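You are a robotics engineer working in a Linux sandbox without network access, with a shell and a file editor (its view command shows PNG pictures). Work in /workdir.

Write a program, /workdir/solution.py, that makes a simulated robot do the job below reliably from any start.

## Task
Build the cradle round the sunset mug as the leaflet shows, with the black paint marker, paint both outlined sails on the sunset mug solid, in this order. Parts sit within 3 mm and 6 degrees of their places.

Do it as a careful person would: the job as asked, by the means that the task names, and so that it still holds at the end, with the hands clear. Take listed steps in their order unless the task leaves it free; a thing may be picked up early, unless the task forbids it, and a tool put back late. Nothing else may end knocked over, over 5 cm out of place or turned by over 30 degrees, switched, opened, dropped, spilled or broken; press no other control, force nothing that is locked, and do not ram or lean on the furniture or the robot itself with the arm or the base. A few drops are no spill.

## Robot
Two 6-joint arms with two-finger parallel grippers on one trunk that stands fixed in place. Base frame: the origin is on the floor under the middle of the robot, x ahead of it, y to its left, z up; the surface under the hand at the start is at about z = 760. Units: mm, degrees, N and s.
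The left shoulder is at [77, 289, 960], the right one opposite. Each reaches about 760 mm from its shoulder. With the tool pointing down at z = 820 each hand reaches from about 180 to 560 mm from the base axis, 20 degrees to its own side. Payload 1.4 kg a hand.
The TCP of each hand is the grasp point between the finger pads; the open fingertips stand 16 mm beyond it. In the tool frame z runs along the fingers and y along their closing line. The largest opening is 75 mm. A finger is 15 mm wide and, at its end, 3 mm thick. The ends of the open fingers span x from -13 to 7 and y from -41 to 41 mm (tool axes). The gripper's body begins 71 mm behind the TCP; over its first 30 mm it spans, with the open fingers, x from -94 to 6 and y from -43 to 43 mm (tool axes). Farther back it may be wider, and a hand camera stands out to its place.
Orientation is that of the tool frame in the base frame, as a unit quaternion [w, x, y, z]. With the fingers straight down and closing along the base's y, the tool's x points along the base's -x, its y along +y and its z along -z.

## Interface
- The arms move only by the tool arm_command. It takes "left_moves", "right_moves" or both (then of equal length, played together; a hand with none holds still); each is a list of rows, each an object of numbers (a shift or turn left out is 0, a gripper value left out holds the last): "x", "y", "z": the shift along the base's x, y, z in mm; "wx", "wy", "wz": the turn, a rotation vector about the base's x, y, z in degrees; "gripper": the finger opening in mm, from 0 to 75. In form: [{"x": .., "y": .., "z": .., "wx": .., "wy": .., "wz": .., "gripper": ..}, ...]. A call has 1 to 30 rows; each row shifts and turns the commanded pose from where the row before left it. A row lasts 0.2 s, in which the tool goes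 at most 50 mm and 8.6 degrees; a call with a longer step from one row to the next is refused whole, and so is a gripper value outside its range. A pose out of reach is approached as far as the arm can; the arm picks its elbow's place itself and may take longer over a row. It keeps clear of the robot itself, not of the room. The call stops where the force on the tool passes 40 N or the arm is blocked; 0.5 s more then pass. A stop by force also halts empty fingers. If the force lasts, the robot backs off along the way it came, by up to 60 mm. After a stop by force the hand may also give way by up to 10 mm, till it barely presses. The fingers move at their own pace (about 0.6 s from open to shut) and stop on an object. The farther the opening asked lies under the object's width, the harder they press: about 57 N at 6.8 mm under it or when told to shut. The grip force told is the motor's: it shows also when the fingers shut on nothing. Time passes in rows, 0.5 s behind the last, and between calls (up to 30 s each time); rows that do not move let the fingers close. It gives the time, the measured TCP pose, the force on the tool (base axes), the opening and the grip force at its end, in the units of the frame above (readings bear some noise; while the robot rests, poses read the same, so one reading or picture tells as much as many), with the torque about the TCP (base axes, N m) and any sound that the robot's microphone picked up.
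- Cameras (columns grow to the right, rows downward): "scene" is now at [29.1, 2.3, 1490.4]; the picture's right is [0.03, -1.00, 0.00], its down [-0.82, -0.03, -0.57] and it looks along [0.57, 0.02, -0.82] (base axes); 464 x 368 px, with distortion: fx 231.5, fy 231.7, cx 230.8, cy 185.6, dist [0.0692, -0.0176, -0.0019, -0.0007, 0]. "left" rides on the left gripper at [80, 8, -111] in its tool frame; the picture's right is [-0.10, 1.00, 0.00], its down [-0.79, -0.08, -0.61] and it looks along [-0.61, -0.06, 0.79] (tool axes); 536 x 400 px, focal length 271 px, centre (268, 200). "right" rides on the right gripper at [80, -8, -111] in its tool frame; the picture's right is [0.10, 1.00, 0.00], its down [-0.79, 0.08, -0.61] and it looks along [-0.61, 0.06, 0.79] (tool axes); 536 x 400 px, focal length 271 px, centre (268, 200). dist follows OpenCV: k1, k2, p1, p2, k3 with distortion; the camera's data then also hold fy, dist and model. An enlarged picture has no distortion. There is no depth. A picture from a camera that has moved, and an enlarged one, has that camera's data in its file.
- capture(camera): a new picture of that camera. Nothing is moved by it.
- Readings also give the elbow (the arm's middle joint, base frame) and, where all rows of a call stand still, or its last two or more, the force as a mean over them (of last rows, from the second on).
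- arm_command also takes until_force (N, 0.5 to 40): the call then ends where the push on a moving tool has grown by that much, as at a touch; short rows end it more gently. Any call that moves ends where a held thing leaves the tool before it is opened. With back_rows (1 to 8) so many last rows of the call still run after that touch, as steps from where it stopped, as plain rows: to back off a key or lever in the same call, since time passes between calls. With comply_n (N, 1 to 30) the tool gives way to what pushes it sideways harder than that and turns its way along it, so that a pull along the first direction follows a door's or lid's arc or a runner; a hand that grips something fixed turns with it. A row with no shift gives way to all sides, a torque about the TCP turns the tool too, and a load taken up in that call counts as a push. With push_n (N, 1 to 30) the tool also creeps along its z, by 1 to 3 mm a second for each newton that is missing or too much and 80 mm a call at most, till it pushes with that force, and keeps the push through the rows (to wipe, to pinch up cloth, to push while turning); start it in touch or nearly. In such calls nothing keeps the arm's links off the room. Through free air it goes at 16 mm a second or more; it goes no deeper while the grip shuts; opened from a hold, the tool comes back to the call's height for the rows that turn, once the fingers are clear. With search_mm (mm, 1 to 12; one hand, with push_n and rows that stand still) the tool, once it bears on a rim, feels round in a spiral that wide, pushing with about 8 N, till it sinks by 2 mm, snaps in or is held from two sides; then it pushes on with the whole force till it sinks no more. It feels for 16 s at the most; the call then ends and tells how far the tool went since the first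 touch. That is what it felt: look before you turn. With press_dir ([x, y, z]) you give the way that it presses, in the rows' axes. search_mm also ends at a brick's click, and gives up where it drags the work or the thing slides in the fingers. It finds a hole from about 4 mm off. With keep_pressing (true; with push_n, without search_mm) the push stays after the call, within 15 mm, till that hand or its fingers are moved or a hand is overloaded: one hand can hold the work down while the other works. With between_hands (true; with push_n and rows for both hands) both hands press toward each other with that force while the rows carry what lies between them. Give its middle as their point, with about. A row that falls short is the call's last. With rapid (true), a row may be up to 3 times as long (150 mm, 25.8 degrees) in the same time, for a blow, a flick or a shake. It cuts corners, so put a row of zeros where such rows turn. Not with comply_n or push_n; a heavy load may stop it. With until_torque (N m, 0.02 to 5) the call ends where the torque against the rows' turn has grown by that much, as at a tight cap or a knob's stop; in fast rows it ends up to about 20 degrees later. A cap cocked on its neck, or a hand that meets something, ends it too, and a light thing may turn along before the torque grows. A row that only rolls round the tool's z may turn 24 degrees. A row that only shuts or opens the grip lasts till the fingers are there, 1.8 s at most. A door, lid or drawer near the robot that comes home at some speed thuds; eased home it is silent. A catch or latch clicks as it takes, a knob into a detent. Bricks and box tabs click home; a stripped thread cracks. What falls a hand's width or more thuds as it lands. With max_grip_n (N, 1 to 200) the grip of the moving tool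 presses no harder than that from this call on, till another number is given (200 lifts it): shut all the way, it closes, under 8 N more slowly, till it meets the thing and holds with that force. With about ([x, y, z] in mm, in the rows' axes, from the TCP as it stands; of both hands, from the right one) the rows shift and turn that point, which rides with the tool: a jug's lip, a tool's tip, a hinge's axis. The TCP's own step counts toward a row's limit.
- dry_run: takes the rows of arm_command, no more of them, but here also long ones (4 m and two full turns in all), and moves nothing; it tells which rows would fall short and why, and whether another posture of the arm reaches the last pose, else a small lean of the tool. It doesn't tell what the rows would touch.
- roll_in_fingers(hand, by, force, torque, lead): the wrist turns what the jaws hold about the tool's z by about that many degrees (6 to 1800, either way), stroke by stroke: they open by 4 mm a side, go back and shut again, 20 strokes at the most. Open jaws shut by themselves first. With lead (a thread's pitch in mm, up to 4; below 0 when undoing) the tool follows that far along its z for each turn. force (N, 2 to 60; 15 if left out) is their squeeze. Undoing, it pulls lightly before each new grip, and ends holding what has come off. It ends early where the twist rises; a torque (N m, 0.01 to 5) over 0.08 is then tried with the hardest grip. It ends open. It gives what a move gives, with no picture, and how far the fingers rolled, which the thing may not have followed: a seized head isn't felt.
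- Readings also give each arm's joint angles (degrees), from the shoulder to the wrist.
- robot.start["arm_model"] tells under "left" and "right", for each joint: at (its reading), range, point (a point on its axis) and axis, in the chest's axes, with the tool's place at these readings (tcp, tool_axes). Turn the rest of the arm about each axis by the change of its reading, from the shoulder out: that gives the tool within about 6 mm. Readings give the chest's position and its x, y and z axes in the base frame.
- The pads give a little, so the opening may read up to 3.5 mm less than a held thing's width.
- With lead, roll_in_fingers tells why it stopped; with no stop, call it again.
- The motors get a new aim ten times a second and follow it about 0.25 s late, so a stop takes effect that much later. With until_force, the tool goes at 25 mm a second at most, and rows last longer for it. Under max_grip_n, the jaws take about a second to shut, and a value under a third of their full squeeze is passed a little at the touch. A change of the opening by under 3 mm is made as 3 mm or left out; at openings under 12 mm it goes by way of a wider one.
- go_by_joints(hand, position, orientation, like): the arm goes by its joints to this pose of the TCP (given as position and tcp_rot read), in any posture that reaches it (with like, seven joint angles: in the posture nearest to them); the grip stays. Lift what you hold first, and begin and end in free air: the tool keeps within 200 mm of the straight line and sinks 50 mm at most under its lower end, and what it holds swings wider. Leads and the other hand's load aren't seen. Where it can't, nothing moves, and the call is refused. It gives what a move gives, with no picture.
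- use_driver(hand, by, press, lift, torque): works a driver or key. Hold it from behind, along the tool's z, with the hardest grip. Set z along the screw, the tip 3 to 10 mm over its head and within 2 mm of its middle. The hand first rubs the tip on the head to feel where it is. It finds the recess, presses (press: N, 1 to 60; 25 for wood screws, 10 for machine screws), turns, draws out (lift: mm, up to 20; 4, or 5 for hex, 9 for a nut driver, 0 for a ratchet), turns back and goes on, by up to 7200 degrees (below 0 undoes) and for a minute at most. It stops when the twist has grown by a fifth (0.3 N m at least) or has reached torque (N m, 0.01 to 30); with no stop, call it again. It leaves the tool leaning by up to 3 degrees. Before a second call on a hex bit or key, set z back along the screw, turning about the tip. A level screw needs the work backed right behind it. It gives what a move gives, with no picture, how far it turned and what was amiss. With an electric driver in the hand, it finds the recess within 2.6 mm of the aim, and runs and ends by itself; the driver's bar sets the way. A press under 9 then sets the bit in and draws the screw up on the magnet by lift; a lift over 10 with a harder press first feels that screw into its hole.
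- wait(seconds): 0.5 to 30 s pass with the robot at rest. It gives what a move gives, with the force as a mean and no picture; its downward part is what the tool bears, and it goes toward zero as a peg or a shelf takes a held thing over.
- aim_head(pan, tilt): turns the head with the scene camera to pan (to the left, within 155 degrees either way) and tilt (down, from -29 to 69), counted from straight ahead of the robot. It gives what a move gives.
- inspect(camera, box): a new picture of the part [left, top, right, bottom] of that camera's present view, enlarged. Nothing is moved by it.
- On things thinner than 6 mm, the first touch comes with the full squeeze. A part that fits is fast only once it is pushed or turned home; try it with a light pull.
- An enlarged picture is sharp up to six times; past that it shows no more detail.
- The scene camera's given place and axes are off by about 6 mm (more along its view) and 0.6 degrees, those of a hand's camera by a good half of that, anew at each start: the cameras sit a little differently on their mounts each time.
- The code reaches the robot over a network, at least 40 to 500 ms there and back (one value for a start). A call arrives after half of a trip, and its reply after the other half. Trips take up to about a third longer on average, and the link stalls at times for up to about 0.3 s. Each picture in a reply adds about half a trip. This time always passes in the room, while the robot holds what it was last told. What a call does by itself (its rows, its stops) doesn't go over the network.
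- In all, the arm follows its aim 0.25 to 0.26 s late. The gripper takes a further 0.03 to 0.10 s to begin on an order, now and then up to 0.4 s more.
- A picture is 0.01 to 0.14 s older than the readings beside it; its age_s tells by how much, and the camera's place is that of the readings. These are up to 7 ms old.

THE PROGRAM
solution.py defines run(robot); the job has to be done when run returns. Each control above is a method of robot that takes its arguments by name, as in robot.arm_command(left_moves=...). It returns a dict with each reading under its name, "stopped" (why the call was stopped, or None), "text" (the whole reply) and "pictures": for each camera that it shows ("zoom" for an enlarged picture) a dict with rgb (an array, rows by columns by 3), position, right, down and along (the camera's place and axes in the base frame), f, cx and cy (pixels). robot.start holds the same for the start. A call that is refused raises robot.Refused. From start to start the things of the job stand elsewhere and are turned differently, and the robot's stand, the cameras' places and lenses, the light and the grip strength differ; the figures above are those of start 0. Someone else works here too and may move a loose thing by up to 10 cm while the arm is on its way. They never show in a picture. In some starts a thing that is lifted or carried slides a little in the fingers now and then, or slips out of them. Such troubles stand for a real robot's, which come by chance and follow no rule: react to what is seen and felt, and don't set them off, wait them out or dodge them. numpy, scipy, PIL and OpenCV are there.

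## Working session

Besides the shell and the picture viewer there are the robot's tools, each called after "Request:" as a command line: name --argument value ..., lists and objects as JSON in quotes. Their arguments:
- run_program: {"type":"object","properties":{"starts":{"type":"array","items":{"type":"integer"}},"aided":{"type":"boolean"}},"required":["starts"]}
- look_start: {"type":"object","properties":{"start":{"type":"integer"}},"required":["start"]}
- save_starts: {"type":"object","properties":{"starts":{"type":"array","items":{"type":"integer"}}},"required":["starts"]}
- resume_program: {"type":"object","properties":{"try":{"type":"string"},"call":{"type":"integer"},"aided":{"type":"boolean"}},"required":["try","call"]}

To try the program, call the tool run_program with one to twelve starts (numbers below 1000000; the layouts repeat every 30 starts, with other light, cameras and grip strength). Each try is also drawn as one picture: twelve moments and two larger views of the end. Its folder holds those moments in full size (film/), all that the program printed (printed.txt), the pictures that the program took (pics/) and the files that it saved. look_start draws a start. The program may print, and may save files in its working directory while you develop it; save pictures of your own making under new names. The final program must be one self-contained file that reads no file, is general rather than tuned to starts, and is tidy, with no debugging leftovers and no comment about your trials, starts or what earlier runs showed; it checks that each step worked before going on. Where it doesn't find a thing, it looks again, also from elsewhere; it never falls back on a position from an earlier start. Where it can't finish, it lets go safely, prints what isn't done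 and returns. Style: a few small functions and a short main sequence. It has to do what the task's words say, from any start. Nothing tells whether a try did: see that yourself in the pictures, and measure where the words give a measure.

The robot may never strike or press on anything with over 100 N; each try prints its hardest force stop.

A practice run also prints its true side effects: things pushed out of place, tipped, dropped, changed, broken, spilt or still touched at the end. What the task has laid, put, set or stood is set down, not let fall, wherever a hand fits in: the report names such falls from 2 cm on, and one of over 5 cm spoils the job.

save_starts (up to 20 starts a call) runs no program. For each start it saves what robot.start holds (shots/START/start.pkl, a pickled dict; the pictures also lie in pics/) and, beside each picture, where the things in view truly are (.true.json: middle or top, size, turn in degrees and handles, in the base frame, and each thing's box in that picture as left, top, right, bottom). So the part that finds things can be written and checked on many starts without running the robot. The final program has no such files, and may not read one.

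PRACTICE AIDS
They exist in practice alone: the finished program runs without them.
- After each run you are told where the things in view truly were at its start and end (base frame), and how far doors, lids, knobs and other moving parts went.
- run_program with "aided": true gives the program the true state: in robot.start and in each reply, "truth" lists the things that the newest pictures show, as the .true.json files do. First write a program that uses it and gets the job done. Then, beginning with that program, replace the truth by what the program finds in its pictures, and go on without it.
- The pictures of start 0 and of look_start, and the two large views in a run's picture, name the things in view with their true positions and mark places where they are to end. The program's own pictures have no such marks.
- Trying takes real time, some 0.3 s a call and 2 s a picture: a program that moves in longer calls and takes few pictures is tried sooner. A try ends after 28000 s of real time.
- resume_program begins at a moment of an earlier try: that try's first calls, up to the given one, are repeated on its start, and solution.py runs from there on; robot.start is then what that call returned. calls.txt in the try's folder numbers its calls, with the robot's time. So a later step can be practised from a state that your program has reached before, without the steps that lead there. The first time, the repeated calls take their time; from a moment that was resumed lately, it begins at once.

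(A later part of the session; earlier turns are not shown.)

```bash
cd /workdir; cat src/s8_paint.py; cat dev/mk.py; cat dev/fin
```

```text
# ---------------------------------------------------------------- painting

# The mug's print, along its axis and round it toward the handle: the sails' outlines and the horizon.
SAILS = [[(-20.6, -2.8), (-21.3, -9.8), (-17.5, -10), (-15, -9.2), (-12, -8.3), (-9.5, -7.2), (-3, -3.8), (3.7, 1.2), (3.4, 1.8),
          (-4.5, -1.1), (-11.6, -2.6), (-17, -2.8)],
         [(-20.2, -.5), (-12.5, -.1), (-3, .8), (.5, .9), (.5, 1.7), (-5, 1.7), (-9, 1.9), (-13, 2.7), (-17, 4), (-20.8, 5.6)]]
HORIZON = [(-6.4, -15), (-6.4, 11)]
CHART, CHART_SIZE, DOTS = np.array([-26, -15]), (260, 350), 10  # the print's unrolled part: corner, pixels, pixels a mm
MIDDLE = (180, 130)
NIB, NIB_RADIUS, LINE_WIDTH, PITCH = (0, 0, 64.2), .8, 1.4, .8
SWEEP, DIP, SWING = np.eye(6)[[0, 3, 4]]  # the joints that paint
PRESS = .9  # degrees by which the wrist is asked to dip beyond the glaze
BRACE = np.array([0, .22, .25, 0, 0, 0])  # what shoulder and elbow give under that push


def on_mug(pixels, lift=0.):
    u, w = np.moveaxis(np.asarray(pixels) / DOTS + CHART, -1, 0)
    return np.stack([(41 + lift) * np.sin(w / 41), (41 + lift) * np.cos(w / 41), u], -1)


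def on_chart(places):
    return np.int32((places - CHART) * DOTS + .5)


def best_shift(pattern, image, reach=25):
    """By how many pixels a pattern must be moved to match an image of its size."""
    scores = cv2.matchTemplate(np.float32(image), np.float32(pattern[reach:-reach, reach:-reach]), cv2.TM_CCORR)
    return np.array(cv2.minMaxLoc(cv2.GaussianBlur(scores, (0, 0), 4))[3]) - reach


class Pen:
    """Moves the held marker's nib by three joints alone, so that the others' friction keeps them still.

    The first joint sweeps it along the mug. The soft wrist rests it on the glaze and swings it from row to row."""

    def __init__(self, arm, bench, mug):
        self.arm, self.mug, self.cradle = arm, mug, bench.but(bench.the(MUG))
        self.down, self.depth = False, 0
        arm.offset = arm.calibrated_offset
        travel(arm, bench, self.stance(MIDDLE, 25))
        gauge(arm, bench)

    def stance(self, pixel, height):
        """The tool's pose with the nib over a place, seen from the side, ahead of the wrist and a little beside it."""
        arm, point = self.arm, apply(self.mug.pose, on_mug(pixel, height))
        nib = apply(arm.held.pose, NIB)
        aside = turn("y", 12 - np.degrees(np.arctan2(nib[0] + 44, nib[2] + 166.3))) @ shift(-nib)
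        return pointing(point, arm.bearing(point), 40, 81) @ aside

    def poise(self, pixel):
        """Brings the nib high over a place, and eases the joints so that none is about to slip."""
        arm = self.arm
        self.look()
        joints = arm.joints(self.stance(pixel, NIB_RADIUS)) - 4.5 * DIP
        arm.follow(Leg(joints - 1.5, 6), Leg(joints, 3))
        #D LOG('  poise', arm.joints(arm.pose) - joints, 'fr', arm.friction, 'drift', arm.drift)
        arm.learn(joints)
        arm.lean *= 0
        self.command, self.pivot, self.path = solve_joints(arm.aim, arm.shoulder), arm.shoulder + arm.offset, []
        self.move(np.full(6, -.35))
        self.free_lag = self.wrist_lag()

    def look(self):
        """Finds the mug and the marker in a new picture, and from them where the nib is or would land."""
        arm, mug = self.arm, self.mug
        before = arm.pose @ arm.held.pose
        view = arm.look(np.vstack([mug.corners, apply(before, ring(8, 20 * Z, 4))]), 4)
        held, marker = best_fit(MARKER, before, view, (.3, .1, .3, .2, .4, .2), arm.hiders(), arm.pose, 2)
        if held < .78:
            held, marker = best_fit(MARKER, before, view, (3, .3, 3, .5, 6, .5), arm.hiders(), arm.pose)
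        hiders = self.cradle + arm.hiders() + [Thing(MARKER, marker)]
        share, seen = best_fit(MUG, mug.pose, view, (1, 1, 1, .05, .05, .05), hiders, tries=3)
        if min(held, share) < .4:
            raise Setback("the marker or the mug is not seen where it should be")
        arm.held.pose = inv(arm.pose) @ marker
        arm.offset = arm.offset + spot(mug.pose) - spot(seen)
        self.locate(apply(arm.pose @ arm.held.pose, NIB))
        #D _Dev.view = view; _Dev.rec.append(dict(call=_Dev.calls, cam=view.pose, seen=seen, command=solve_joints(arm.aim, arm.shoulder), marker=marker, held=arm.held.pose, down=self.down, q=solve_joints(arm.reading, arm.shoulder), nib=apply(inv(mug.pose), self.nib), depth=self.depth, drop=self.drop, shares=(held, share)))

    def locate(self, nib):
        """A picture tells the nib's depth poorly; while it is down, the glaze tells it."""
        arm = self.arm
        ray = unit(nib - spot(arm.pose @ arm.camera))
        if self.down:
            if abs(self.way_to_glaze(nib, ray)) > 4:
                raise Setback("the nib is off the glaze")
            self.depth = self.way_to_glaze(nib, ray)
        self.moves = arm.jacobian(arm.joints(arm.pose), nib)[:3]
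        self.drop = self.way_to_glaze(nib + self.depth * ray, self.moves @ DIP)
        self.nib = nib + self.depth * ray + self.drop * self.moves @ DIP
        if self.down:
            x, y, z = apply(inv(self.mug.pose), self.nib)
            self.path.append((z, 41 * np.arctan2(x, y)))

    def way_to_glaze(self, point, direction):
        """How many times direction takes the nib from point to the glaze, or nearest to it."""
        p, d = apply(inv(self.mug.pose), point)[:2], (direction @ self.mug.pose[:3, :3])[:2]
        return (-p @ d - np.sqrt(max(0, (p @ d) ** 2 - d @ d * (p @ p - (41 + NIB_RADIUS) ** 2)))) / (d @ d)

    def polar(self, points):
        """How far round the shoulder, and how far from it."""
        x, y, _ = (points - self.pivot).T
        return np.stack([WORK_REACH * np.arctan2(y, x), np.hypot(x, y)], -1)

    def places(self, pixels):
        return self.polar(apply(self.mug.pose, on_mug(pixels, NIB_RADIUS)))

    @property
    def at(self):
        return self.polar(self.nib)

    def wrist_lag(self):
        return (self.command - solve_joints(self.arm.reading, self.arm.shoulder))[3]

    def move(self, change, look=True):
        """Changes the joints' commands gently, keeping the nib's push on the glaze as it was."""
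        arm, rows = self.arm, []
        if self.down:
            change = change + (self.free_lag + PRESS - self.wrist_lag()) * DIP
        count = int(abs(change).max() / .35) + 1
        for _ in range(count):
            self.command += change / count
            rows += arm.rows_to(arm.chain(self.command)[0])
        arm.send(rows + [{"x": 0}])
        if look:
            self.look()

    def play(self, way):
        """The part of its play that the first joint's command can safely cross to turn this way."""
        turned, self.arm.lean[0] = way - self.arm.lean[0], way
        return turned * (self.arm.friction[0] + BACKLASH[0]) / 2

    def sweep(self, to_go):
        """Sweeps the nib as far as to_go() tells, in ever smaller steps since it goes in jerks."""
        way = np.sign(to_go())
        for _ in range(20):
            if way * to_go() < .9:
                break
            step = np.clip(way * to_go() - 2, .6, len(self.path) + 2)
            self.move((self.play(way) + way * np.degrees(step / WORK_REACH)) * SWEEP)

    def row(self, area, outward=0):
        """How far beside the nib its row in an area begins and ends, or the row so much farther out."""
        off = abs(area[:, 1] - self.at[1] - outward)
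        row = np.sort(area[off < off.min() + .15, 0]) - self.at[0]
        return min(np.split(row, 1 + np.flatnonzero(np.diff(row) > 10)), key=lambda part: abs(part).min())[[0, -1]]

    def swing(self, outward):
        """Takes the nib about so much farther from the shoulder, and some times as far to the left."""
        moved = self.nib + self.moves @ SWING
        gain = self.polar(moved + self.way_to_glaze(moved, self.moves @ DIP) * self.moves @ DIP)[1] - self.at[1]
        if gain < .3:
            raise Setback("the wrist cannot swing the nib that far")
        self.move(np.clip(outward / gain, -1, 1) * SWING)

    def land(self, goal):
        self.move((self.drop - 1.4) * DIP)
        for _ in range(12):
            if abs(goal[1] - self.at[1]) > .6:
                self.swing(.8 * (goal[1] - self.at[1]))
            elif abs(goal[0] - self.at[0]) > 1.4:
                self.sweep(lambda: goal[0] - self.at[0])
        if norm(goal - self.at) > 2:
            raise Setback("the nib would land in the wrong place")
        self.down = True
        self.move(self.drop * DIP + BRACE)
        #D LOG('  landed', self.at - goal, 'depth', self.depth, 'lag', self.wrist_lag() - self.free_lag)
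        if goal[1] - self.at[1] > 1.7:
            raise Setback("the nib has landed short")
        #D LOG('  landed', self.at - goal, 'depth', self.depth, 'lag', self.wrist_lag() - self.free_lag)

    def lift(self):
        if self.down:
            self.down = False
            self.move(self.play(0) * SWEEP, look=False)
        self.move(-4.5 * DIP - BRACE, look=False)

    def hatch(self, area):
        """Paints rows from where the nib is across the greater part of an area."""
        way = 1 if np.median(area[:, 1]) > self.at[1] else -1
        for _ in range(30):
            if norm(area - self.at, axis=1).min() > 5:
                raise Setback("the nib has left the sail")
            if abs(area[:, 1] - self.at[1]).min() < .6:
                for side in (way, -way):
                    self.sweep(lambda: side * max(0, *side * self.row(area)))
            left = (way * (area[:, 1] - self.at[1])).max()
            if left < .55:
                break
            step = way * min(PITCH, left - .15)
            self.sweep(lambda: np.clip(0, *self.row(area, step) - 1.5 * way))  # so that the swing ends in the area
            self.swing(step)


class Sails:
    """Where the sails are on the chart, where the nib has been, and how far beside that its paint lands (slip)."""

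    def __init__(self):
        self.mug, self.masks, self.solid = None, None, False
        self.traced, self.slip = np.zeros(CHART_SIZE, np.uint8), np.array([-4, -5])

    def colour(self, pen):
        """How colourful the chart looks with the nib out of the way."""
        pen.poise(MIDDLE)
        points = apply(pen.mug.pose, on_mug(np.dstack(np.indices(CHART_SIZE)[::-1])))
        view = pen.arm.look(np.vstack(points), 1)
        #D _Dev.zoom = view
        colour = np.ptp(sample(cv2.GaussianBlur(view.image, (0, 0), .7), view.project(points)), axis=2)
        return colour / np.median(colour)

    def find(self, pen):
        self.unpainted = self.colour(pen)
        lines = cv2.polylines(0 * self.traced, [on_chart(line) for line in SAILS + [HORIZON]], True, 1, 5)
        by = best_shift(lines, np.arctan(5 * (cv2.GaussianBlur(self.unpainted, (0, 0), 12) - self.unpainted)))
        self.masks = [cv2.erode(cv2.fillPoly(0 * self.traced, [on_chart(sail + by / DOTS)], 1), disc(3)) for sail in SAILS]
        #D LOG('outline', by); _chart(self, pen)

    def bare_patch(self, pen):
        """The largest patch of the sails without paint. Where the print is dark itself, the nib's path tells."""
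        painted, telling = self.colour(pen) < .45 * self.unpainted, self.unpainted > .3
        if (painted & telling).sum() > 3 * DOTS ** 2:
            self.slip = best_shift(self.traced, telling * (painted - .5))
        painted = np.where(telling, painted, np.roll(self.traced, self.slip, (1, 0)) > 0)
        bare = cv2.morphologyEx(sum(self.masks) * ~painted, cv2.MORPH_OPEN, np.ones((3, 3)))
        _, labels = cv2.connectedComponents(cv2.morphologyEx(bare, cv2.MORPH_CLOSE, np.ones((1, 41))) * sum(self.masks))
        #D LOG('bare', [round(float((bare * m).sum() / m.sum()), 3) for m in self.masks], 'slip', self.slip); _chart(self, pen, bare)
        return bare * (labels == 1 + np.bincount(labels[bare > 0], minlength=2)[1:].argmax())

    def cover(self, pen, patch):
        """Lands the nib well inside the sail, near the patch's far end since it is best drawn inward, and hatches."""
        sail, area = max(self.masks, key=lambda mask: (mask * patch).sum()), 0 * patch
        inland = cv2.distanceTransform(sail, cv2.DIST_L2, 5)[sail > 0]
        inside, patch = (np.argwhere(mask)[:, ::-1] for mask in (sail, patch))
        far_end = patch[patch[:, 1] < patch[0, 1] + 2 * DOTS, 0].mean(), patch[0, 1]
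        start = inside[np.argmax(inland.clip(0, 15) - .05 * norm(inside - far_end, axis=1))]
        fill(area, np.vstack([patch, start + ring(3, 0)[:, :2]]), 1)
        area = sail * cv2.dilate(area, np.ones((1, 5 * DOTS + 1)))  # the nib needs room to swing from row to row
        pen.poise(start - self.slip)
        with suppress(Setback):
            pen.land(pen.places(start - self.slip))
            pen.hatch(pen.places(np.argwhere(area)[:, ::-1] - self.slip))
        pen.lift()
        if pen.path:
            cv2.polylines(self.traced, [on_chart(pen.path)], False, 1, round(LINE_WIDTH * DOTS))

    def paint(self, arms, bench):
        """Takes the marker and fills bare patches till none is left; tells whether the sails were solid."""
        if self.solid or not take_marker(arms, bench, True):
            return self.solid
        pen = Pen(arms[1], bench, bench.the(MUG))
        sight(pen.arm, bench, pen.mug)
        pen.mug = self.mug = Thing(MUG, moved_to((self.mug or pen.mug).pose, spot(pen.mug.pose)))
        if not self.masks:
            self.find(pen)
        for count in range(14):
            patch = self.bare_patch(pen) if self.traced.any() else cv2.erode(self.masks[0], disc(25))
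            self.solid = patch.sum() < (.6 + .12 * count) * DOTS ** 2
            if self.solid:
                break
            self.cover(pen, patch)
        pen.arm.go(shift(30 * Z) @ pen.arm.pose)


#!/usr/bin/env python3
# mk.py [key=value ...] [snap=path] [exp=file] | final
import sys,glob,base64
s=''.join(open(f).read() for f in sorted(glob.glob('/workdir/src/s*.py')))
if 'final' not in sys.argv:
    o=dict(a.split('=') for a in sys.argv[1:]);d={k:eval(v) for k,v in o.items() if k not in('snap','exp')}
    if 'snap' in o: d['state']=base64.b64encode(open(o['snap'],'rb').read()).decode()
    s=s.replace('#D ','')+open('/workdir/dev/hook.py').read()+(open(o['exp']).read() if 'exp' in o else '')+f'\nDEV = {d!r}\n'
else: s=''.join(l for l in s.splitlines(True) if '#D ' not in l)
open('/workdir/solution.py','w').write(s);compile(s,'s','exec')
#!/bin/bash
# fin run : last chart of each start + paint log digest
fs=""
for d in /workdir/runs/$1_*; do f=$(ls $d/v*chart.jpg 2>/dev/null | tail -1); fs="$fs $f"; echo "$(basename $d): $(grep -E ' bare|landed|SETBACK' $d/log.txt | sed -E 's/^([0-9]+) [0-9]+s +/\1 /; s/ slip.*//; s/ lag.*//; s/landed/L/; s/bare/B/; s/depth/d/; s/SETBACK the/!!/' | cut -c1-50 | tr '\n' ';')"; done
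python3 /workdir/dev/mont.py ${2:-2} ${3:-.8} $fs
```

```bash
cd /workdir/dev; python mk.py setbacks=12 until=4200 && wc -l ../solution.py; cat hook.py | head -120; df -h /workdir | tail -1; du -sh ../runs
```

```text
1892 ../solution.py


# ================================================================ DEV HOOKS
import pickle, io, base64, zlib, traceback, time as _time
np.set_printoptions(precision=1, suppress=True, linewidth=200)
_G = globals()
class _Abort(BaseException): pass
class _Dev: calls = 0; clock = 0; n = 0; setbacks = 0; arms = []; bench = None; truth = None; pic = None; depth = 0
def LOG(*a):
    with open('log.txt', 'a') as f:
        f.write(f"{_Dev.calls} {_Dev.clock:.0f}s " + ' '.join(' '.join((f'{x:.2f}' if isinstance(x, (float, np.floating)) else str(x)).split()).replace('[ ', '[') for x in a) + '\n')
class _Proxy:
    def __init__(s, r): s._r = r; s.start = r.start; s.Refused = r.Refused
    def __getattr__(s, name):
        def call(**k):
            _Dev.calls += 1
            r = getattr(s._r, name)(**k)
            _Dev.clock = r.get('clock', _Dev.clock); _Dev.truth = r.get('truth') or _Dev.truth; _Dev.last = r
            if r.get('stopped'): LOG('STOPPED', r['stopped'])
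            if name == 'arm_command':
                extra = [l for l in r['text'].split('\n') if not l.startswith(('left_', 'right_', 'clock', 'chest', 'head')) and l.strip()]
                if extra and not r.get('stopped') and any(w in str(extra) for w in ('short', 'reach', 'clear')): LOG('TEXT', extra)
            if 'sound' in r.get('text', '').lower() or r.get('sound'): LOG('SOUND', [l for l in r['text'].split('\n') if 'sound' in l.lower()])
            if _Dev.clock > DEV.get('until', 1e9): raise _Abort('time')
            return r
        return call
def _draw(view, things, others=(), cols=((0, 255, 0), (255, 0, 255), (0, 255, 255))):
    im = (view.image * 190).clip(0, 255).astype(np.uint8).copy()
    for k, t in enumerate(things):
        P = shown_outline(t.kind, t.pose, view.eye, 6 * norm(apply(t.pose, t.kind.corners.mean(0)) - view.eye) / view.f, others)[:, :3]
        for u in view.project(apply(t.pose, P)):
            if abs(u).max() < 5000: cv2.circle(im, tuple((u * 16).round().astype(int).tolist()), 14, cols[min(k, len(cols) - 1)], -1, cv2.LINE_AA, 4)
    return im
def SAVE(im, tag):
    im = np.ascontiguousarray(im[..., ::-1]); cv2.putText(im, f'{_Dev.calls} {tag}', (5, 22), 0, .7, (0, 255, 255), 2)
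    cv2.imwrite(f'v{_Dev.calls:04d}_{tag}.jpg', im, [1, 85])
def _named():
    d = {k: v for k, v in _G.items() if isinstance(v, (Shape, type)) and not k.startswith('_') and (isinstance(v, Shape) or v.__module__ == Shape.__module__)}
    d.update({f'step{k}': s for k, s in enumerate(LEAFLET)}); d['robot'] = _Dev.robot
    return d
def _dumps(x):
    ids = {id(v): k for k, v in _named().items()}
    class P(pickle.Pickler):
        def persistent_id(s, o): return ids.get(id(o))
    f = io.BytesIO(); P(f).dump(x); return f.getvalue()
def _loads(b):
    class U(pickle.Unpickler):
        def persistent_load(s, k): return _named()[k]
    return U(io.BytesIO(b)).load()
def SNAP(tag='', extra=None):
    b = _Dev.bench; v, b.view = b.view, None
    lens = [a.lens for a in _Dev.arms]
    for a in _Dev.arms:
        a.lens = dict(a.lens); a.lens['rgb'] = (np.zeros_like(a.lens['rgb']) + table_colour(a.lens['rgb'], 240) - 1).astype(np.uint8)
    open(f'snap{_Dev.calls:04d}{tag}.pkl', 'wb').write(zlib.compress(_dumps((_Dev.arms, b, _Dev.calls, extra))))
    b.view = v
    for a, l in zip(_Dev.arms, lens): a.lens = l
def _wrap(owner, name, before=None, after=None):
    f = _G[name] if owner is None else getattr(owner, name)
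    def g(*a, **k):
        c = before(*a, **k) if before else None
        r = f(*a, **k)
        if after: after(r, c, *a, **k)
        return r
    _G.__setitem__(name, g) if owner is None else setattr(owner, name, g)
def _nm(t): return t.kind.name.split()[-1]
def _p(T): return gap(T, np.eye(4))
_fit0 = fit
def _fit(shape, T, view, slack, doubt, others=(), *a):
    r = _fit0(shape, T, view, slack, doubt, others, *a); _Dev.fits.append((r[1].mean(), r[0], T, view, others, len(r[1]))); del _Dev.fits[:-70]; return r
_Dev.fits = []; fit = _fit
_refit0 = refit
def refit(arm, bench, thing, *a, **k):
    _Dev.fits = []; T = None
    if DEV.get('snaps'): SNAP('r', (arm, thing, a, k))
    try:
        T = _refit0(arm, bench, thing, *a, **k); return T
    finally:
        if _Dev.fits:
            h, T, T0, view, others, n = max(_Dev.fits, key=lambda f: (f[1] is T, f[0]))
            LOG('   refit', _nm(thing), h, n, gap(T, T0)); SAVE(_draw(view, [Thing(thing.kind, T)], others), _nm(thing))
def _ex(r, c, arm, bench, thing):
    LOG('  examined', _nm(thing), gap(thing.pose, c), 'off', arm.offset, 'zero', arm.zero)
    if bench.in_socket(thing): return
    v = _Dev.view; v.pose = arm.pose @ arm.camera; v.eye = spot(v.pose); SAVE(_draw(v, [thing]), 'ex' + _nm(thing))
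_wrap(None, 'examine', lambda arm, bench, thing: thing.pose, _ex)
_wrap(None, 'grasp', None, lambda r, c, arm, bench, thing, tool, width: LOG('  grasped', arm.opening, gap(arm.pose, thing.pose @ tool)))
_wrap(None, 'seat', None, lambda r, c, arm, bench, thing, step, place: LOG('SEATED', _nm(thing)))
def _sv(r, c, bench):
    LOG('survey lost:', [_nm(t) for t in bench.things if t.lost], 'base', _p(bench.the(BASE).pose)[[0, 1, 5]]); SAVE(_draw(bench.view, bench.but() + bench.clutter, cols=[(0, 255, 0)] * len(bench.but()) + [(255, 0, 255)]), 'map')
_wrap(Bench, 'survey', lambda b: SNAP(), _sv)
def _sb(s, *a):
    LOG('SETBACK', *a); _Dev.setbacks += 1
    if _Dev.setbacks > DEV.get('setbacks', 99): raise _Abort('setbacks ' + str(a))
Setback.__init__ = _sb
_aim0 = aim_at_seat
def aim_at_seat(arm, bench, step):
    return _aim0(arm, bench, step) @ shift(0, 0, DEV.get('mugoff', 0) * (1 if int(arm.robot.start['left_position'][0]) % 2 else -1) * bool(arm.held and step.kind is MUG))
_Dev.rec = []
def _chart(sails, pen, bare=None):
    v = _Dev.zoom; px = np.dstack(np.meshgrid(np.arange(0, 350, .5), np.arange(0, 260, .5)))
    U = (sample(v.image, v.project(apply(pen.mug.pose, on_mug(px)))) * 190).clip(0, 255).astype(np.uint8)
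    if bare is None:
        cv2.imwrite('chart0.png', U[..., ::-1]); SAVE(_draw(_Dev.view, [Thing(MUG, _Dev.rec[-1]['seen']), Thing(MARKER, _Dev.rec[-1]['marker'])]), 'pen')
    big = lambda m: cv2.findContours(cv2.resize(np.uint8(m), None, fx=2, fy=2), cv2.RETR_LIST, 1)[0]
    for m in sails.masks: cv2.drawContours(U, big(cv2.dilate(m, disc(3))), -1, (255, 0, 255), 1)
    if bare is not None: cv2.drawContours(U, big(bare), -1, (0, 255, 0), 1)
    SAVE(U, 'chart'); pickle.dump(_Dev.rec, open('rec.pkl', 'wb'))
_run0 = run
def run(robot):
    robot = _Dev.robot = _Proxy(robot)
    if DEV.get('state'):
        arms, bench, _Dev.calls, _ = _loads(zlib.decompress(base64.b64decode(DEV['state'])))
        Arm.__init__ = lambda s, r, side: s.__dict__.update({'misses': [], **arms[side == 'right'].__dict__})
        b0 = Bench.__init__
        Bench.__init__ = lambda s, r: (b0(s, r), s.__dict__.update(bench.__dict__))[0]
    _wrap(Arm, '__init__', None, lambda r, c, s, *a: _Dev.arms.append(s)); _wrap(Bench, '__init__', None, lambda r, c, s, *a: setattr(_Dev, 'bench', s))
    try: _G.get('experiment', _run0)(robot)
    except _Abort as e: print('ABORT', e)
    except Exception: LOG(traceback.format_exc()[-900:]); print(traceback.format_exc()[-700:])
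/dev/vda        252G  6.4G   75G   8% /
4.7G	../runs
```

Request:
run_program --starts '[111,116,62,66,68,71,72,74]'

```text
start 111: the program ran to its end; ended at 1793 s after 1238 calls; force stops 0; side effects: none; picture: runs/045_start111/film.png
truly, at the start (base frame, mm): vee block middle [417.0, 136.0, 792.0], turned -90.0 degrees; vee block middle [469.0, 136.0, 792.0], turned -90.0 degrees; stop peg middle [444.0, 58.0, 802.0], turned -90.0 degrees; stop peg middle [444.0, 14.0, 802.0], turned -90.0 degrees; stop peg middle [444.0, -30.0, 802.0], turned -90.0 degrees; hand rest middle [408.0, 221.0, 803.0], turned -86.0 degrees; cork pad middle [504.0, 251.0, 777.0], turned -82.0 degrees; sunset mug middle [590.0, -115.0, 792.0], turned -83.0 degrees; black paint marker middle [471.0, -187.0, 766.0], turned 146.0 degrees; hair dryer middle [553.0, 455.0, 789.0], turned -152.0 degrees; small ware board middle [443.0, 118.0, 770.0], turned -90.0 degrees; hair dryer switch middle [598.0, 446.0, 805.0], slid to -0.0 (shut 0.0, open 16.0); cradle base middle [575.0, -305.0, 771.0], turned -90.0 degrees
truly, at the end (base frame, mm): vee block middle [400.0, -271.0, 795.0], turned -2.0 degrees; vee block middle [398.0, -330.0, 795.0], turned -2.0 degrees; stop peg middle [396.0, -358.0, 805.0], turned -109.0 degrees; stop peg middle [400.0, -245.0, 805.0], turned 69.0 degrees; stop peg middle [340.0, -330.0, 805.0], turned -124.0 degrees; hand rest middle [468.0, -315.0, 806.0], turned -2.0 degrees; cork pad middle [468.0, -315.0, 842.0], turned 178.0 degrees; sunset mug middle [378.0, -300.0, 844.0], turned -2.0 degrees; black paint marker middle [337.0, -515.0, 766.0], turned -30.0 degrees; test tile middle [480.0, -640.0, 763.0],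 turned -82.0 degrees; cap of the black marker middle [508.0, -504.0, 766.0], turned -62.0 degrees; cradle base middle [406.0, -302.0, 771.0], turned -2.0 degrees; hair dryer middle [553.0, 455.0, 789.0], turned -152.0 degrees; sponge middle [460.0, -800.0, 776.0]
truly, parts that move: hair dryer switch slides from 0 (shut) to 16 (open) mm: -0 at the start, -0 to -0 on the way, -0 at the end; wheel head turns from 0 (shut) to 360 (open) degrees: -0 at the start, -0 to -0 on the way, -0 at the end; nib of the black marker slides from 0 (shut) to 3 (open) mm: -0 at the start, -0 to -0 on the way, -0 at the end
Trying again: the black paint marker is not seen where it should be
The cradle is built and both sails are painted solid.
clock 1791.5 calls 1238

start 116: the program ran to its end; ended at 1888 s after 1219 calls; force stops 0; side effects: none; picture: runs/045_start116/film.png
truly, at the start (base frame, mm): vee block middle [409.0, 89.0, 792.0], turned -93.0 degrees; vee block middle [461.0, 86.0, 792.0], turned -93.0 degrees; stop peg middle [430.0, 9.0, 802.0], turned -93.0 degrees; stop peg middle [428.0, -34.0, 802.0], turned -93.0 degrees; stop peg middle [425.0, -78.0, 802.0], turned -93.0 degrees; hand rest middle [439.0, 164.0, 803.0], turned -93.0 degrees; cork pad middle [487.0, 250.0, 778.0], turned -153.0 degrees; sunset mug middle [590.0, -165.0, 792.0], turned -83.0 degrees; black paint marker middle [451.0, -253.0, 766.0], turned 149.0 degrees; hair dryer middle [553.0, 405.0, 789.0], turned -152.0 degrees; small ware board middle [434.0, 69.0, 770.0], turned -93.0 degrees; hair dryer switch middle [598.0, 396.0, 805.0], slid to -0.0 (shut 0.0, open 16.0); cradle base middle [575.0, -355.0, 771.0], turned -90.0 degrees
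truly, at the end (base frame, mm): vee block middle [387.0, -282.0, 795.0], turned 180.0 degrees; vee block middle [386.0, -343.0, 795.0], turned 179.0 degrees; stop peg middle [386.0, -256.0, 805.0], turned 45.0 degrees; stop peg middle [329.0, -343.0, 805.0], turned -27.0 degrees; hand rest middle [456.0, -325.0, 806.0], turned -1.0 degrees; cork pad middle [456.0, -325.0, 842.0], turned 179.0 degrees; sunset mug middle [366.0, -313.0, 844.0], turned 0.0 degrees; black paint marker middle [326.0, -524.0, 766.0], turned -29.0 degrees; cap of the black marker middle [507.0, -568.0, 766.0], turned -59.0 degrees; test tile middle [480.0, -690.0, 763.0], turned -82.0 degrees; cradle base middle [393.0, -313.0, 771.0], turned -1.0 degrees; hair dryer middle [553.0, 405.0, 789.0], turned -152.0 degrees; sponge middle [460.0, -850.0, 776.0]
truly, parts that move: hair dryer switch slides from 0 (shut) to 16 (open) mm: -0 at the start, -0 to -0 on the way, -0 at the end; wheel head turns from 0 (shut) to 360 (open) degrees: -0 at the start, -0 to -0 on the way, -0 at the end; nib of the black marker slides from 0 (shut) to 3 (open) mm: -0 at the start, -0 to 0.6 on the way, -0 at the end
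The cradle is built and both sails are painted solid.
clock 1885.8 calls 1219

start 62: the program ran to its end; ended at 2331 s after 1604 calls; force stops 0; side effects: none; picture: runs/045_start62/film.png
truly, at the start (base frame, mm): vee block middle [468.0, 191.0, 792.0], turned -92.0 degrees; vee block middle [520.0, 189.0, 792.0], turned -92.0 degrees; stop peg middle [492.0, 112.0, 802.0], turned -92.0 degrees; stop peg middle [490.0, 68.0, 802.0], turned -92.0 degrees; stop peg middle [489.0, 24.0, 802.0], turned -92.0 degrees; hand rest middle [496.0, 267.0, 803.0], turned -92.0 degrees; cork pad middle [568.0, 87.0, 773.0], turned -28.0 degrees; sunset mug middle [640.0, -65.0, 792.0], turned -83.0 degrees; black paint marker middle [504.0, -156.0, 766.0], turned 165.0 degrees; cradle base middle [625.0, -255.0, 771.0], turned -90.0 degrees; hair dryer middle [603.0, 505.0, 789.0], turned -152.0 degrees; small ware board middle [493.0, 172.0, 770.0], turned -92.0 degrees
truly, at the end (base frame, mm): vee block middle [397.0, -262.0, 795.0], turned 177.0 degrees; vee block middle [394.0, -322.0, 795.0], turned -3.0 degrees; stop peg middle [392.0, -351.0, 805.0], turned -150.0 degrees; stop peg middle [398.0, -236.0, 805.0], turned 5.0 degrees; stop peg middle [336.0, -321.0, 805.0], turned -124.0 degrees; cork pad middle [464.0, -308.0, 842.0], turned -4.0 degrees; sunset mug middle [374.0, -295.0, 844.0], turned -3.0 degrees; black paint marker middle [326.0, -518.0, 766.0], turned 150.0 degrees; cradle base middle [402.0, -293.0, 771.0], turned -3.0 degrees; test tile middle [530.0, -590.0, 763.0], turned -82.0 degrees; sponge middle [510.0, -750.0, 776.0]
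truly, parts that move: wheel head turns from 0 (shut) to 360 (open) degrees: -0 at the start, -0 to -0 on the way, -0 at the end; nib of the black marker slides from 0 (shut) to 3 (open) mm: -0 at the start, -0 to 0.9 on the way, -0 at the end; hair dryer switch slides from 0 (shut) to 16 (open) mm: -0 at the start, -0 to -0 on the way, -0 at the end
The cradle is built and both sails are painted solid.
clock 2329.8 calls 1604

start 66: the program ran to its end; ended at 2155 s after 1267 calls; force stops 0; side effects: none; picture: runs/045_start66/film.png
truly, at the start (base frame, mm): vee block middle [407.0, 104.0, 792.0], turned -85.0 degrees; vee block middle [459.0, 108.0, 792.0], turned -85.0 degrees; stop peg middle [439.0, 28.0, 802.0], turned -85.0 degrees; stop peg middle [443.0, -16.0, 802.0], turned -85.0 degrees; stop peg middle [447.0, -60.0, 802.0], turned -85.0 degrees; hand rest middle [427.0, 182.0, 803.0], turned -85.0 degrees; cork pad middle [389.0, 289.0, 773.0], turned 100.0 degrees; sunset mug middle [590.0, -165.0, 792.0], turned -83.0 degrees; black paint marker middle [416.0, -216.0, 766.0], turned 153.0 degrees; cradle base middle [575.0, -355.0, 771.0], turned -90.0 degrees; hair dryer middle [553.0, 405.0, 789.0], turned -152.0 degrees; hair dryer switch middle [598.0, 396.0, 805.0], slid to -0.0 (shut 0.0, open 16.0); small ware board middle [434.0, 88.0, 770.0], turned -85.0 degrees; cap of the black marker middle [490.0, -527.0, 766.0], turned -56.0 degrees
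truly, at the end (base frame, mm): vee block middle [402.0, -273.0, 795.0], turned 179.0 degrees; vee block middle [401.0, -333.0, 795.0], turned -1.0 degrees; stop peg middle [400.0, -361.0, 805.0], turned 40.0 degrees; stop peg middle [402.0, -247.0, 805.0], turned 67.0 degrees; hand rest middle [471.0, -318.0, 806.0], turned -2.0 degrees; cork pad middle [471.0, -319.0, 842.0], turned 178.0 degrees; sunset mug middle [381.0, -303.0, 844.0], turned -1.0 degrees; black paint marker middle [338.0, -519.0, 766.0], turned -30.0 degrees; cap of the black marker middle [490.0, -527.0, 766.0], turned -56.0 degrees; test tile middle [480.0, -690.0, 763.0], turned -82.0 degrees; cradle base middle [409.0, -304.0, 771.0], turned -1.0 degrees; hair dryer middle [553.0, 405.0, 789.0], turned -152.0 degrees; sponge middle [460.0, -850.0, 776.0]
truly, parts that move: hair dryer switch slides from 0 (shut) to 16 (open) mm: -0 at the start, -0 to -0 on the way, -0 at the end; wheel head turns from 0 (shut) to 360 (open) degrees: -0 at the start, -0 to -0 on the way, -0 at the end; nib of the black marker slides from 0 (shut) to 3 (open) mm: -0 at the start, -0 to 0.3 on the way, -0 at the end
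The cradle is built and both sails are painted solid.
clock 2150.5 calls 1267

start 68: the program ran to its end; ended at 2372 s after 1402 calls; force stops 0; side effects: none; picture: runs/045_start68/film.png
truly, at the start (base frame, mm): vee block middle [427.0, 141.0, 792.0], turned -87.0 degrees; vee block middle [479.0, 143.0, 792.0], turned -87.0 degrees; stop peg middle [457.0, 64.0, 802.0], turned -87.0 degrees; stop peg middle [459.0, 20.0, 802.0], turned -87.0 degrees; stop peg middle [461.0, -24.0, 802.0], turned -87.0 degrees; hand rest middle [457.0, 228.0, 803.0], turned -2.0 degrees; cork pad middle [384.0, 293.0, 772.0], turned -14.0 degrees; sunset mug middle [590.0, -115.0, 792.0], turned -83.0 degrees; black paint marker middle [454.0, -196.0, 766.0], turned 163.0 degrees; small ware board middle [454.0, 124.0, 770.0], turned -87.0 degrees; wheel head middle [615.0, 200.0, 816.0], turned to -0.0 degrees (shut 0.0, open 360.0); banding wheel middle [615.0, 200.0, 780.0], turned -90.0 degrees; cradle base middle [575.0, -305.0, 771.0], turned -90.0 degrees
truly, at the end (base frame, mm): vee block middle [386.0, -272.0, 795.0], turned 178.0 degrees; vee block middle [383.0, -332.0, 795.0], turned -2.0 degrees; stop peg middle [381.0, -359.0, 805.0], turned -163.0 degrees; stop peg middle [386.0, -246.0, 805.0], turned -147.0 degrees; stop peg middle [326.0, -331.0, 805.0], turned -123.0 degrees; hand rest middle [453.0, -317.0, 806.0], turned -2.0 degrees; cork pad middle [452.0, -317.0, 842.0], turned -2.0 degrees; sunset mug middle [363.0, -302.0, 844.0], turned -2.0 degrees; black paint marker middle [334.0, -508.0, 766.0], turned 150.0 degrees; test tile middle [480.0, -640.0, 763.0], turned -82.0 degrees; cradle base middle [391.0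, -303.0, 771.0], turned -2.0 degrees; hair dryer middle [553.0, 455.0, 789.0], turned -152.0 degrees; sponge middle [460.0, -800.0, 776.0]; cap of the black marker middle [581.0, -489.0, 766.0], turned -46.0 degrees
truly, parts that move: wheel head turns from 0 (shut) to 360 (open) degrees: -0 at the start, -0 to -0 on the way, -0 at the end; hair dryer switch slides from 0 (shut) to 16 (open) mm: -0 at the start, -0 to -0 on the way, -0 at the end; nib of the black marker slides from 0 (shut) to 3 (open) mm: -0 at the start, -0 to 0.1 on the way, -0 at the end
The cradle is built and both sails are painted solid.
clock 2371.3 calls 1402

start 71: the program ran to its end; ended at 1954 s after 1344 calls; force stops 0; side effects: none; picture: runs/045_start71/film.png
truly, at the start (base frame, mm): vee block middle [421.0, 133.0, 792.0], turned -86.0 degrees; vee block middle [473.0, 136.0, 792.0], turned -86.0 degrees; stop peg middle [452.0, 57.0, 802.0], turned -86.0 degrees; stop peg middle [454.0, 13.0, 802.0], turned -86.0 degrees; stop peg middle [457.0, -31.0, 802.0], turned -86.0 degrees; hand rest middle [442.0, 211.0, 803.0], turned -86.0 degrees; cork pad middle [403.0, 340.0, 771.0], turned 163.0 degrees; sunset mug middle [590.0, -115.0, 792.0], turned -83.0 degrees; black paint marker middle [450.0, -216.0, 766.0], turned 157.0 degrees; hair dryer middle [553.0, 455.0, 789.0], turned -152.0 degrees; small ware board middle [448.0, 117.0, 770.0], turned -86.0 degrees; hair dryer switch middle [598.0, 446.0, 805.0], slid to -0.0 (shut 0.0, open 16.0); cradle base middle [575.0, -305.0, 771.0], turned -90.0 degrees
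truly, at the end (base frame, mm): vee block middle [385.0, -276.0, 795.0], turned 178.0 degrees; vee block middle [383.0, -335.0, 795.0], turned -2.0 degrees; stop peg middle [381.0, -363.0, 805.0], turned -103.0 degrees; stop peg middle [385.0, -250.0, 805.0], turned 76.0 degrees; stop peg middle [326.0, -336.0, 805.0], turned -117.0 degrees; hand rest middle [453.0, -320.0, 806.0], turned -2.0 degrees; cork pad middle [452.0, -320.0, 842.0], turned 178.0 degrees; sunset mug middle [363.0, -305.0, 844.0], turned -2.0 degrees; black paint marker middle [326.0, -518.0, 766.0], turned -31.0 degrees; test tile middle [480.0, -640.0, 763.0], turned -82.0 degrees; cradle base middle [390.0, -307.0, 771.0], turned -2.0 degrees; cap of the black marker middle [547.0, -521.0, 766.0], turned -51.0 degrees; sponge middle [460.0, -800.0, 776.0]; hair dryer middle [553.0, 455.0, 789.0], turned -152.0 degrees
truly, parts that move: hair dryer switch slides from 0 (shut) to 16 (open) mm: -0 at the start, -0 to -0 on the way, -0 at the end; wheel head turns from 0 (shut) to 360 (open) degrees: -0 at the start, -0 to -0 on the way, -0 at the end; nib of the black marker slides from 0 (shut) to 3 (open) mm: -0 at the start, -0 to 0.3 on the way, -0 at the end
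The cradle is built and both sails are painted solid.
clock 1951.9 calls 1344

start 72: the program ran to its end; ended at 954 s after 440 calls; force stops 0; side effects: none; picture: runs/045_start72/film.png
truly, at the start (base frame, mm): vee block middle [469.0, 188.0, 792.0], turned -90.0 degrees; vee block middle [521.0, 188.0, 792.0], turned -90.0 degrees; stop peg middle [495.0, 110.0, 802.0], turned -90.0 degrees; stop peg middle [495.0, 66.0, 802.0], turned -90.0 degrees; stop peg middle [495.0, 22.0, 802.0], turned -90.0 degrees; hand rest middle [539.0, 57.0, 803.0], turned 18.0 degrees; cork pad middle [426.0, 369.0, 771.0], turned -145.0 degrees; sunset mug middle [640.0, -65.0, 792.0], turned -83.0 degrees; black paint marker middle [435.0, -152.0, 766.0], turned 165.0 degrees; small ware board middle [495.0, 170.0, 770.0], turned -90.0 degrees; hair dryer middle [603.0, 505.0, 789.0], turned -152.0 degrees; hair dryer switch middle [648.0, 496.0, 805.0], slid to -0.0 (shut 0.0, open 16.0)
truly, at the end (base frame, mm): vee block middle [394.0, -289.0, 795.0], turned 178.0 degrees; vee block middle [392.0, -349.0, 795.0], turned -2.0 degrees; stop peg middle [495.0, 110.0, 802.0], turned -90.0 degrees; stop peg middle [495.0, 66.0, 802.0], turned -90.0 degrees; stop peg middle [335.0, -348.0, 805.0], turned -127.0 degrees; hand rest middle [539.0, 57.0, 803.0], turned 18.0 degrees; cork pad middle [426.0, 369.0, 771.0], turned -145.0 degrees; sunset mug middle [640.0, -65.0, 792.0], turned -83.0 degrees; black paint marker middle [331.0, -515.0, 766.0], turned -30.0 degrees; stirring stick middle [832.0, -120.0, 761.0], turned -84.0 degrees; small ware board middle [495.0, 170.0, 770.0], turned -90.0 degrees; cradle base middle [401.0,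 -320.0, 771.0], turned -2.0 degrees; flat paint brush middle [862.0, -146.0, 764.0], turned -92.0 degrees; mixing cup middle [860.0, 0.0, 781.0], turned -90.0 degrees; brush water jar middle [805.0, 115.0, 808.0], turned -90.0 degrees; wide varnish brush middle [885.0, -136.0, 764.0], turned -86.0 degrees
truly, parts that move: hair dryer switch slides from 0 (shut) to 16 (open) mm: -0 at the start, -0 to -0 on the way, -0 at the end; wheel head turns from 0 (shut) to 360 (open) degrees: -0 at the start, -0 to -0 on the way, -0 at the end; nib of the black marker slides from 0 (shut) to 3 (open) mm: -0 at the start, -0 to -0 on the way, -0 at the end
Trying again: no way to take hold of the sunset mug
Trying again: no way to take hold of the sunset mug
Trying again: no way to take hold of the sunset mug
Trying again: no way to take hold of the sunset mug
Trying again: no way to take hold of the sunset mug
Trying again: no way to take hold of the sunset mug
Trying again: no way to take hold of the sunset mug
Trying again: no way to take hold of the sunset mug
Trying again: no way to take hold of the sunset mug
Trying again: no way to take hold of the sunset mug
Trying again: no way to take hold of the sunset mug
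Trying again: no way to take hold of the sunset mug
ABORT setbacks ('no way to take hold of the sunset mug',)
clock 954.3 calls 440

start 74: the program ran to its end; ended at 2714 s after 1713 calls; force stops 0; side effects: none; picture: runs/045_start74/film.png
truly, at the start (base frame, mm): vee block middle [410.0, 229.0, 792.0], turned -89.0 degrees; vee block middle [462.0, 230.0, 792.0], turned -89.0 degrees; stop peg middle [437.0, 151.0, 802.0], turned -89.0 degrees; stop peg middle [438.0, 107.0, 802.0], turned -89.0 degrees; stop peg middle [439.0, 63.0, 802.0], turned -89.0 degrees; hand rest middle [435.0, 306.0, 803.0], turned -89.0 degrees; cork pad middle [378.0, 407.0, 771.0], turned 108.0 degrees; sunset mug middle [590.0, -15.0, 792.0], turned -83.0 degrees; black paint marker middle [481.0, -124.0, 766.0], turned 146.0 degrees; small ware board middle [436.0, 211.0, 770.0], turned -89.0 degrees; wheel head middle [615.0, 300.0, 816.0], turned to -0.0 degrees (shut 0.0, open 360.0); banding wheel middle [615.0, 300.0, 780.0], turned -90.0 degrees; cradle base middle [575.0, -205.0, 771.0], turned -90.0 degrees
truly, at the end (base frame, mm): vee block middle [402.0, -257.0, 795.0], turned 177.0 degrees; vee block middle [399.0, -317.0, 795.0], turned -3.0 degrees; stop peg middle [396.0, -346.0, 805.0], turned -40.0 degrees; stop peg middle [402.0, -231.0, 805.0], turned 150.0 degrees; stop peg middle [341.0, -316.0, 805.0], turned 159.0 degrees; hand rest middle [469.0, -302.0, 806.0], turned 177.0 degrees; cork pad middle [468.0, -302.0, 842.0], turned -3.0 degrees; sunset mug middle [379.0, -290.0, 844.0], turned -3.0 degrees; black paint marker middle [341.0, -509.0, 766.0], turned -30.0 degrees; test tile middle [480.0, -540.0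, 763.0], turned -82.0 degrees; sponge middle [460.0, -700.0, 776.0]; cap of the black marker middle [518.0, -441.0, 766.0], turned -62.0 degrees; cradle base middle [407.0, -288.0, 771.0], turned -3.0 degrees; hair dryer middle [553.0, 555.0, 789.0], turned -152.0 degrees; hair dryer switch middle [598.0, 546.0, 805.0], slid to -0.0 (shut 0.0, open 16.0)
truly, parts that move: wheel head turns from 0 (shut) to 360 (open) degrees: -0 at the start, -0 to -0 on the way, -0 at the end; hair dryer switch slides from 0 (shut) to 16 (open) mm: -0 at the start, -0 to -0 on the way, -0 at the end; nib of the black marker slides from 0 (shut) to 3 (open) mm: -0 at the start, -0 to 1.2 on the way, -0 at the end
Trying again: the fingers missed the black paint marker
The cradle is built and both sails are painted solid.
clock 2710.0 calls 1713
```

```bash
cd /workdir/dev; cp -r ../src ../src_045; ./fin 045 3 .6
```

```text
045_start111: 492 !! black paint marker is not seen where it sho;561 L [-0.7 1.1] d 0.08;561 L [-0.7 1.1] d 0.08;602 B [0.756, 0.999];630 L [0.4 0.6] d 0.63;630 L [0.4 0.6] d 0.63;883 B [0.113, 0.985];911 L [0.4 -0.2] d 0.66;911 L [0.4 -0.2] d 0.66;1046 B [0.123, 0.136];1064 L [1.1 0.5] d 0.36;1064 L [1.1 0.5] d 0.36;1115 B [0.023, 0.142];1139 L [-0.8 -0.5] d 0.57;1139 L [-0.8 -0.5] d 0.57;1218 B [0.034, 0.046];
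045_start116: 525 L [-0.4 -0.9] d -0.54;525 L [-0.4 -0.9] d -0.54;584 B [0.756, 0.999];606 L [-0.7 -1.2] d -0.59;606 L [-0.7 -1.2] d -0.59;771 B [0.157, 0.962];807 L [-1. -0.2] d 1.26;807 L [-1. -0.2] d 1.26;972 B [0.15, 0.077];990 L [0.6 0.6] d 1.32;990 L [0.6 0.6] d 1.32;1007 B [0.177, 0.067];1027 L [0. -0.4] d -0.15;1027 L [0. -0.4] d -0.15;1086 B [0.073, 0.076];1094 L [-0.2 -0. ] d -0.27;1094 L [-0.2 -0. ] d -0.27;1135 B [0.038, 0.074];1157 L [0.1 -0.9] d 0.88;1157 L [0.1 -0.9] d 0.88;1200 B [0.038, 0.014];
045_start62: 741 L [0.5 -0.3] d 0.26;741 L [0.5 -0.3] d 0.26;822 B [0.739, 0.999];842 L [0.3 1.2] d 0.69;842 L [0.3 1.2] d 0.69;1083 B [0.037, 0.991];1115 L [1.6 -0. ] d 1.31;1115 L [1.6 -0. ] d 1.31;1346 B [0.016, 0.404];1358 L [0.6 1.6] d -0.38;1358 L [0.6 1.6] d -0.38;1481 B [0.033, 0.008];1505 L [0.2 -0.1] d 1.08;1505 L [0.2 -0.1] d 1.08;1584 B [0.025, 0.008];
045_start66: 508 L [0.3 -0. ] d -1.23;508 L [0.3 -0. ] d -1.23;573 B [0.7, 0.999];581 L [-0.5 1.7] d -0.21;581 L [-0.5 1.7] d -0.21;824 B [0.036, 0.978];850 L [-0.9 0.9] d 0.59;850 L [-0.9 0.9] d 0.59;937 B [0.041, 0.11];947 L [-2. 1.] d 0.74;947 L [-2. 1.] d 0.74;964 B [0.038, 0.073];980 L [-0.3 -0.1] d 0.00;980 L [-0.3 -0.1] d 0.00;1121 B [0.037, 0.02];1145 L [0.1 -1.1] d 0.04;1145 L [0.1 -1.1] d 0.04;1248 B [0.024, 0.021];
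045_start68: 637 L [0. -0.] d 0.01;637 L [0. -0.] d 0.01;690 B [0.774, 0.999];704 L [-3.1 0.5] d 0.63;704 L [-3.1 0.5] d 0.63;975 B [0.027, 0.999];1001 L [0.5 0.2] d 0.66;1001 L [0.5 0.2] d 0.66;1090 B [0.045, 0.309];1114 L [0.6 0.3] d 0.78;1114 L [0.6 0.3] d 0.78;1231 B [0.035, 0.029];1255 L [-0.4 -0.4] d 0.27;1255 L [-0.4 -0.4] d 0.27;1374 B [0.014, 0.032];
045_start71: 547 L [-0.2 -0.4] d -0.20;547 L [-0.2 -0.4] d -0.20;600 B [0.793, 0.999];622 L [0.7 0.2] d -0.43;622 L [0.7 0.2] d -0.43;847 B [0.044, 0.994];873 L [-0.6 0.2] d 0.81;873 L [-0.6 0.2] d 0.81;978 B [0.05, 0.497];1008 L [1.2 -1. ] d 0.63;1008 L [1.2 -1. ] d 0.63;1055 B [0.048, 0.137];1083 L [1.6 -0.4] d 0.65;1083 L [1.6 -0.4] d 0.65;1178 B [0.049, 0.013];1196 L [-0.4 -0.3] d -0.05;1196 L [-0.4 -0.3] d -0.05;1325 B [0.01, 0.012];
045_start72: 280 SETBACK no way to take hold of the sunset mug;293 SETBACK no way to take hold of the sunset mug;306 SETBACK no way to take hold of the sunset mug;319 SETBACK no way to take hold of the sunset mug;332 SETBACK no way to take hold of the sunset mug;345 SETBACK no way to take hold of the sunset mug;358 SETBACK no way to take hold of the sunset mug;375 SETBACK no way to take hold of the sunset mug;388 SETBACK no way to take hold of the sunset mug;401 SETBACK no way to take hold of the sunset mug;414 SETBACK no way to take hold of the sunset mug;427 SETBACK no way to take hold of the sunset mug;440 SETBACK no way to take hold of the sunset mug;
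045_start74: 28 !! fingers missed the black paint marker;654 L [-2.2 0.4] d -0.30;654 L [-2.2 0.4] d -0.30;717 B [0.734, 0.999];725 L [1. 1.6] d 0.91;725 L [1. 1.6] d 0.91;998 B [0.07, 0.998];1022 L [1. 0.3] d 1.34;1022 L [1. 0.3] d 1.34;1149 B [0.067, 0.427];1169 L [0.5 0.8] d 1.33;1169 L [0.5 0.8] d 1.33;1230 B [0.06, 0.282];1254 L [0.4 -0.9] d 0.77;1254 L [0.4 -0.9] d 0.77;1475 B [0.009, 0.147];1485 L [1.6 2.3] d -0.44;1485 L [1.6 2.3] d -0.44;1536 B [0.034, 0.005];1560 L [0.2 -0.8] d -1.07;1560 L [0.2 -0.8] d -1.07;1693 B [0.016, 0.004];
```

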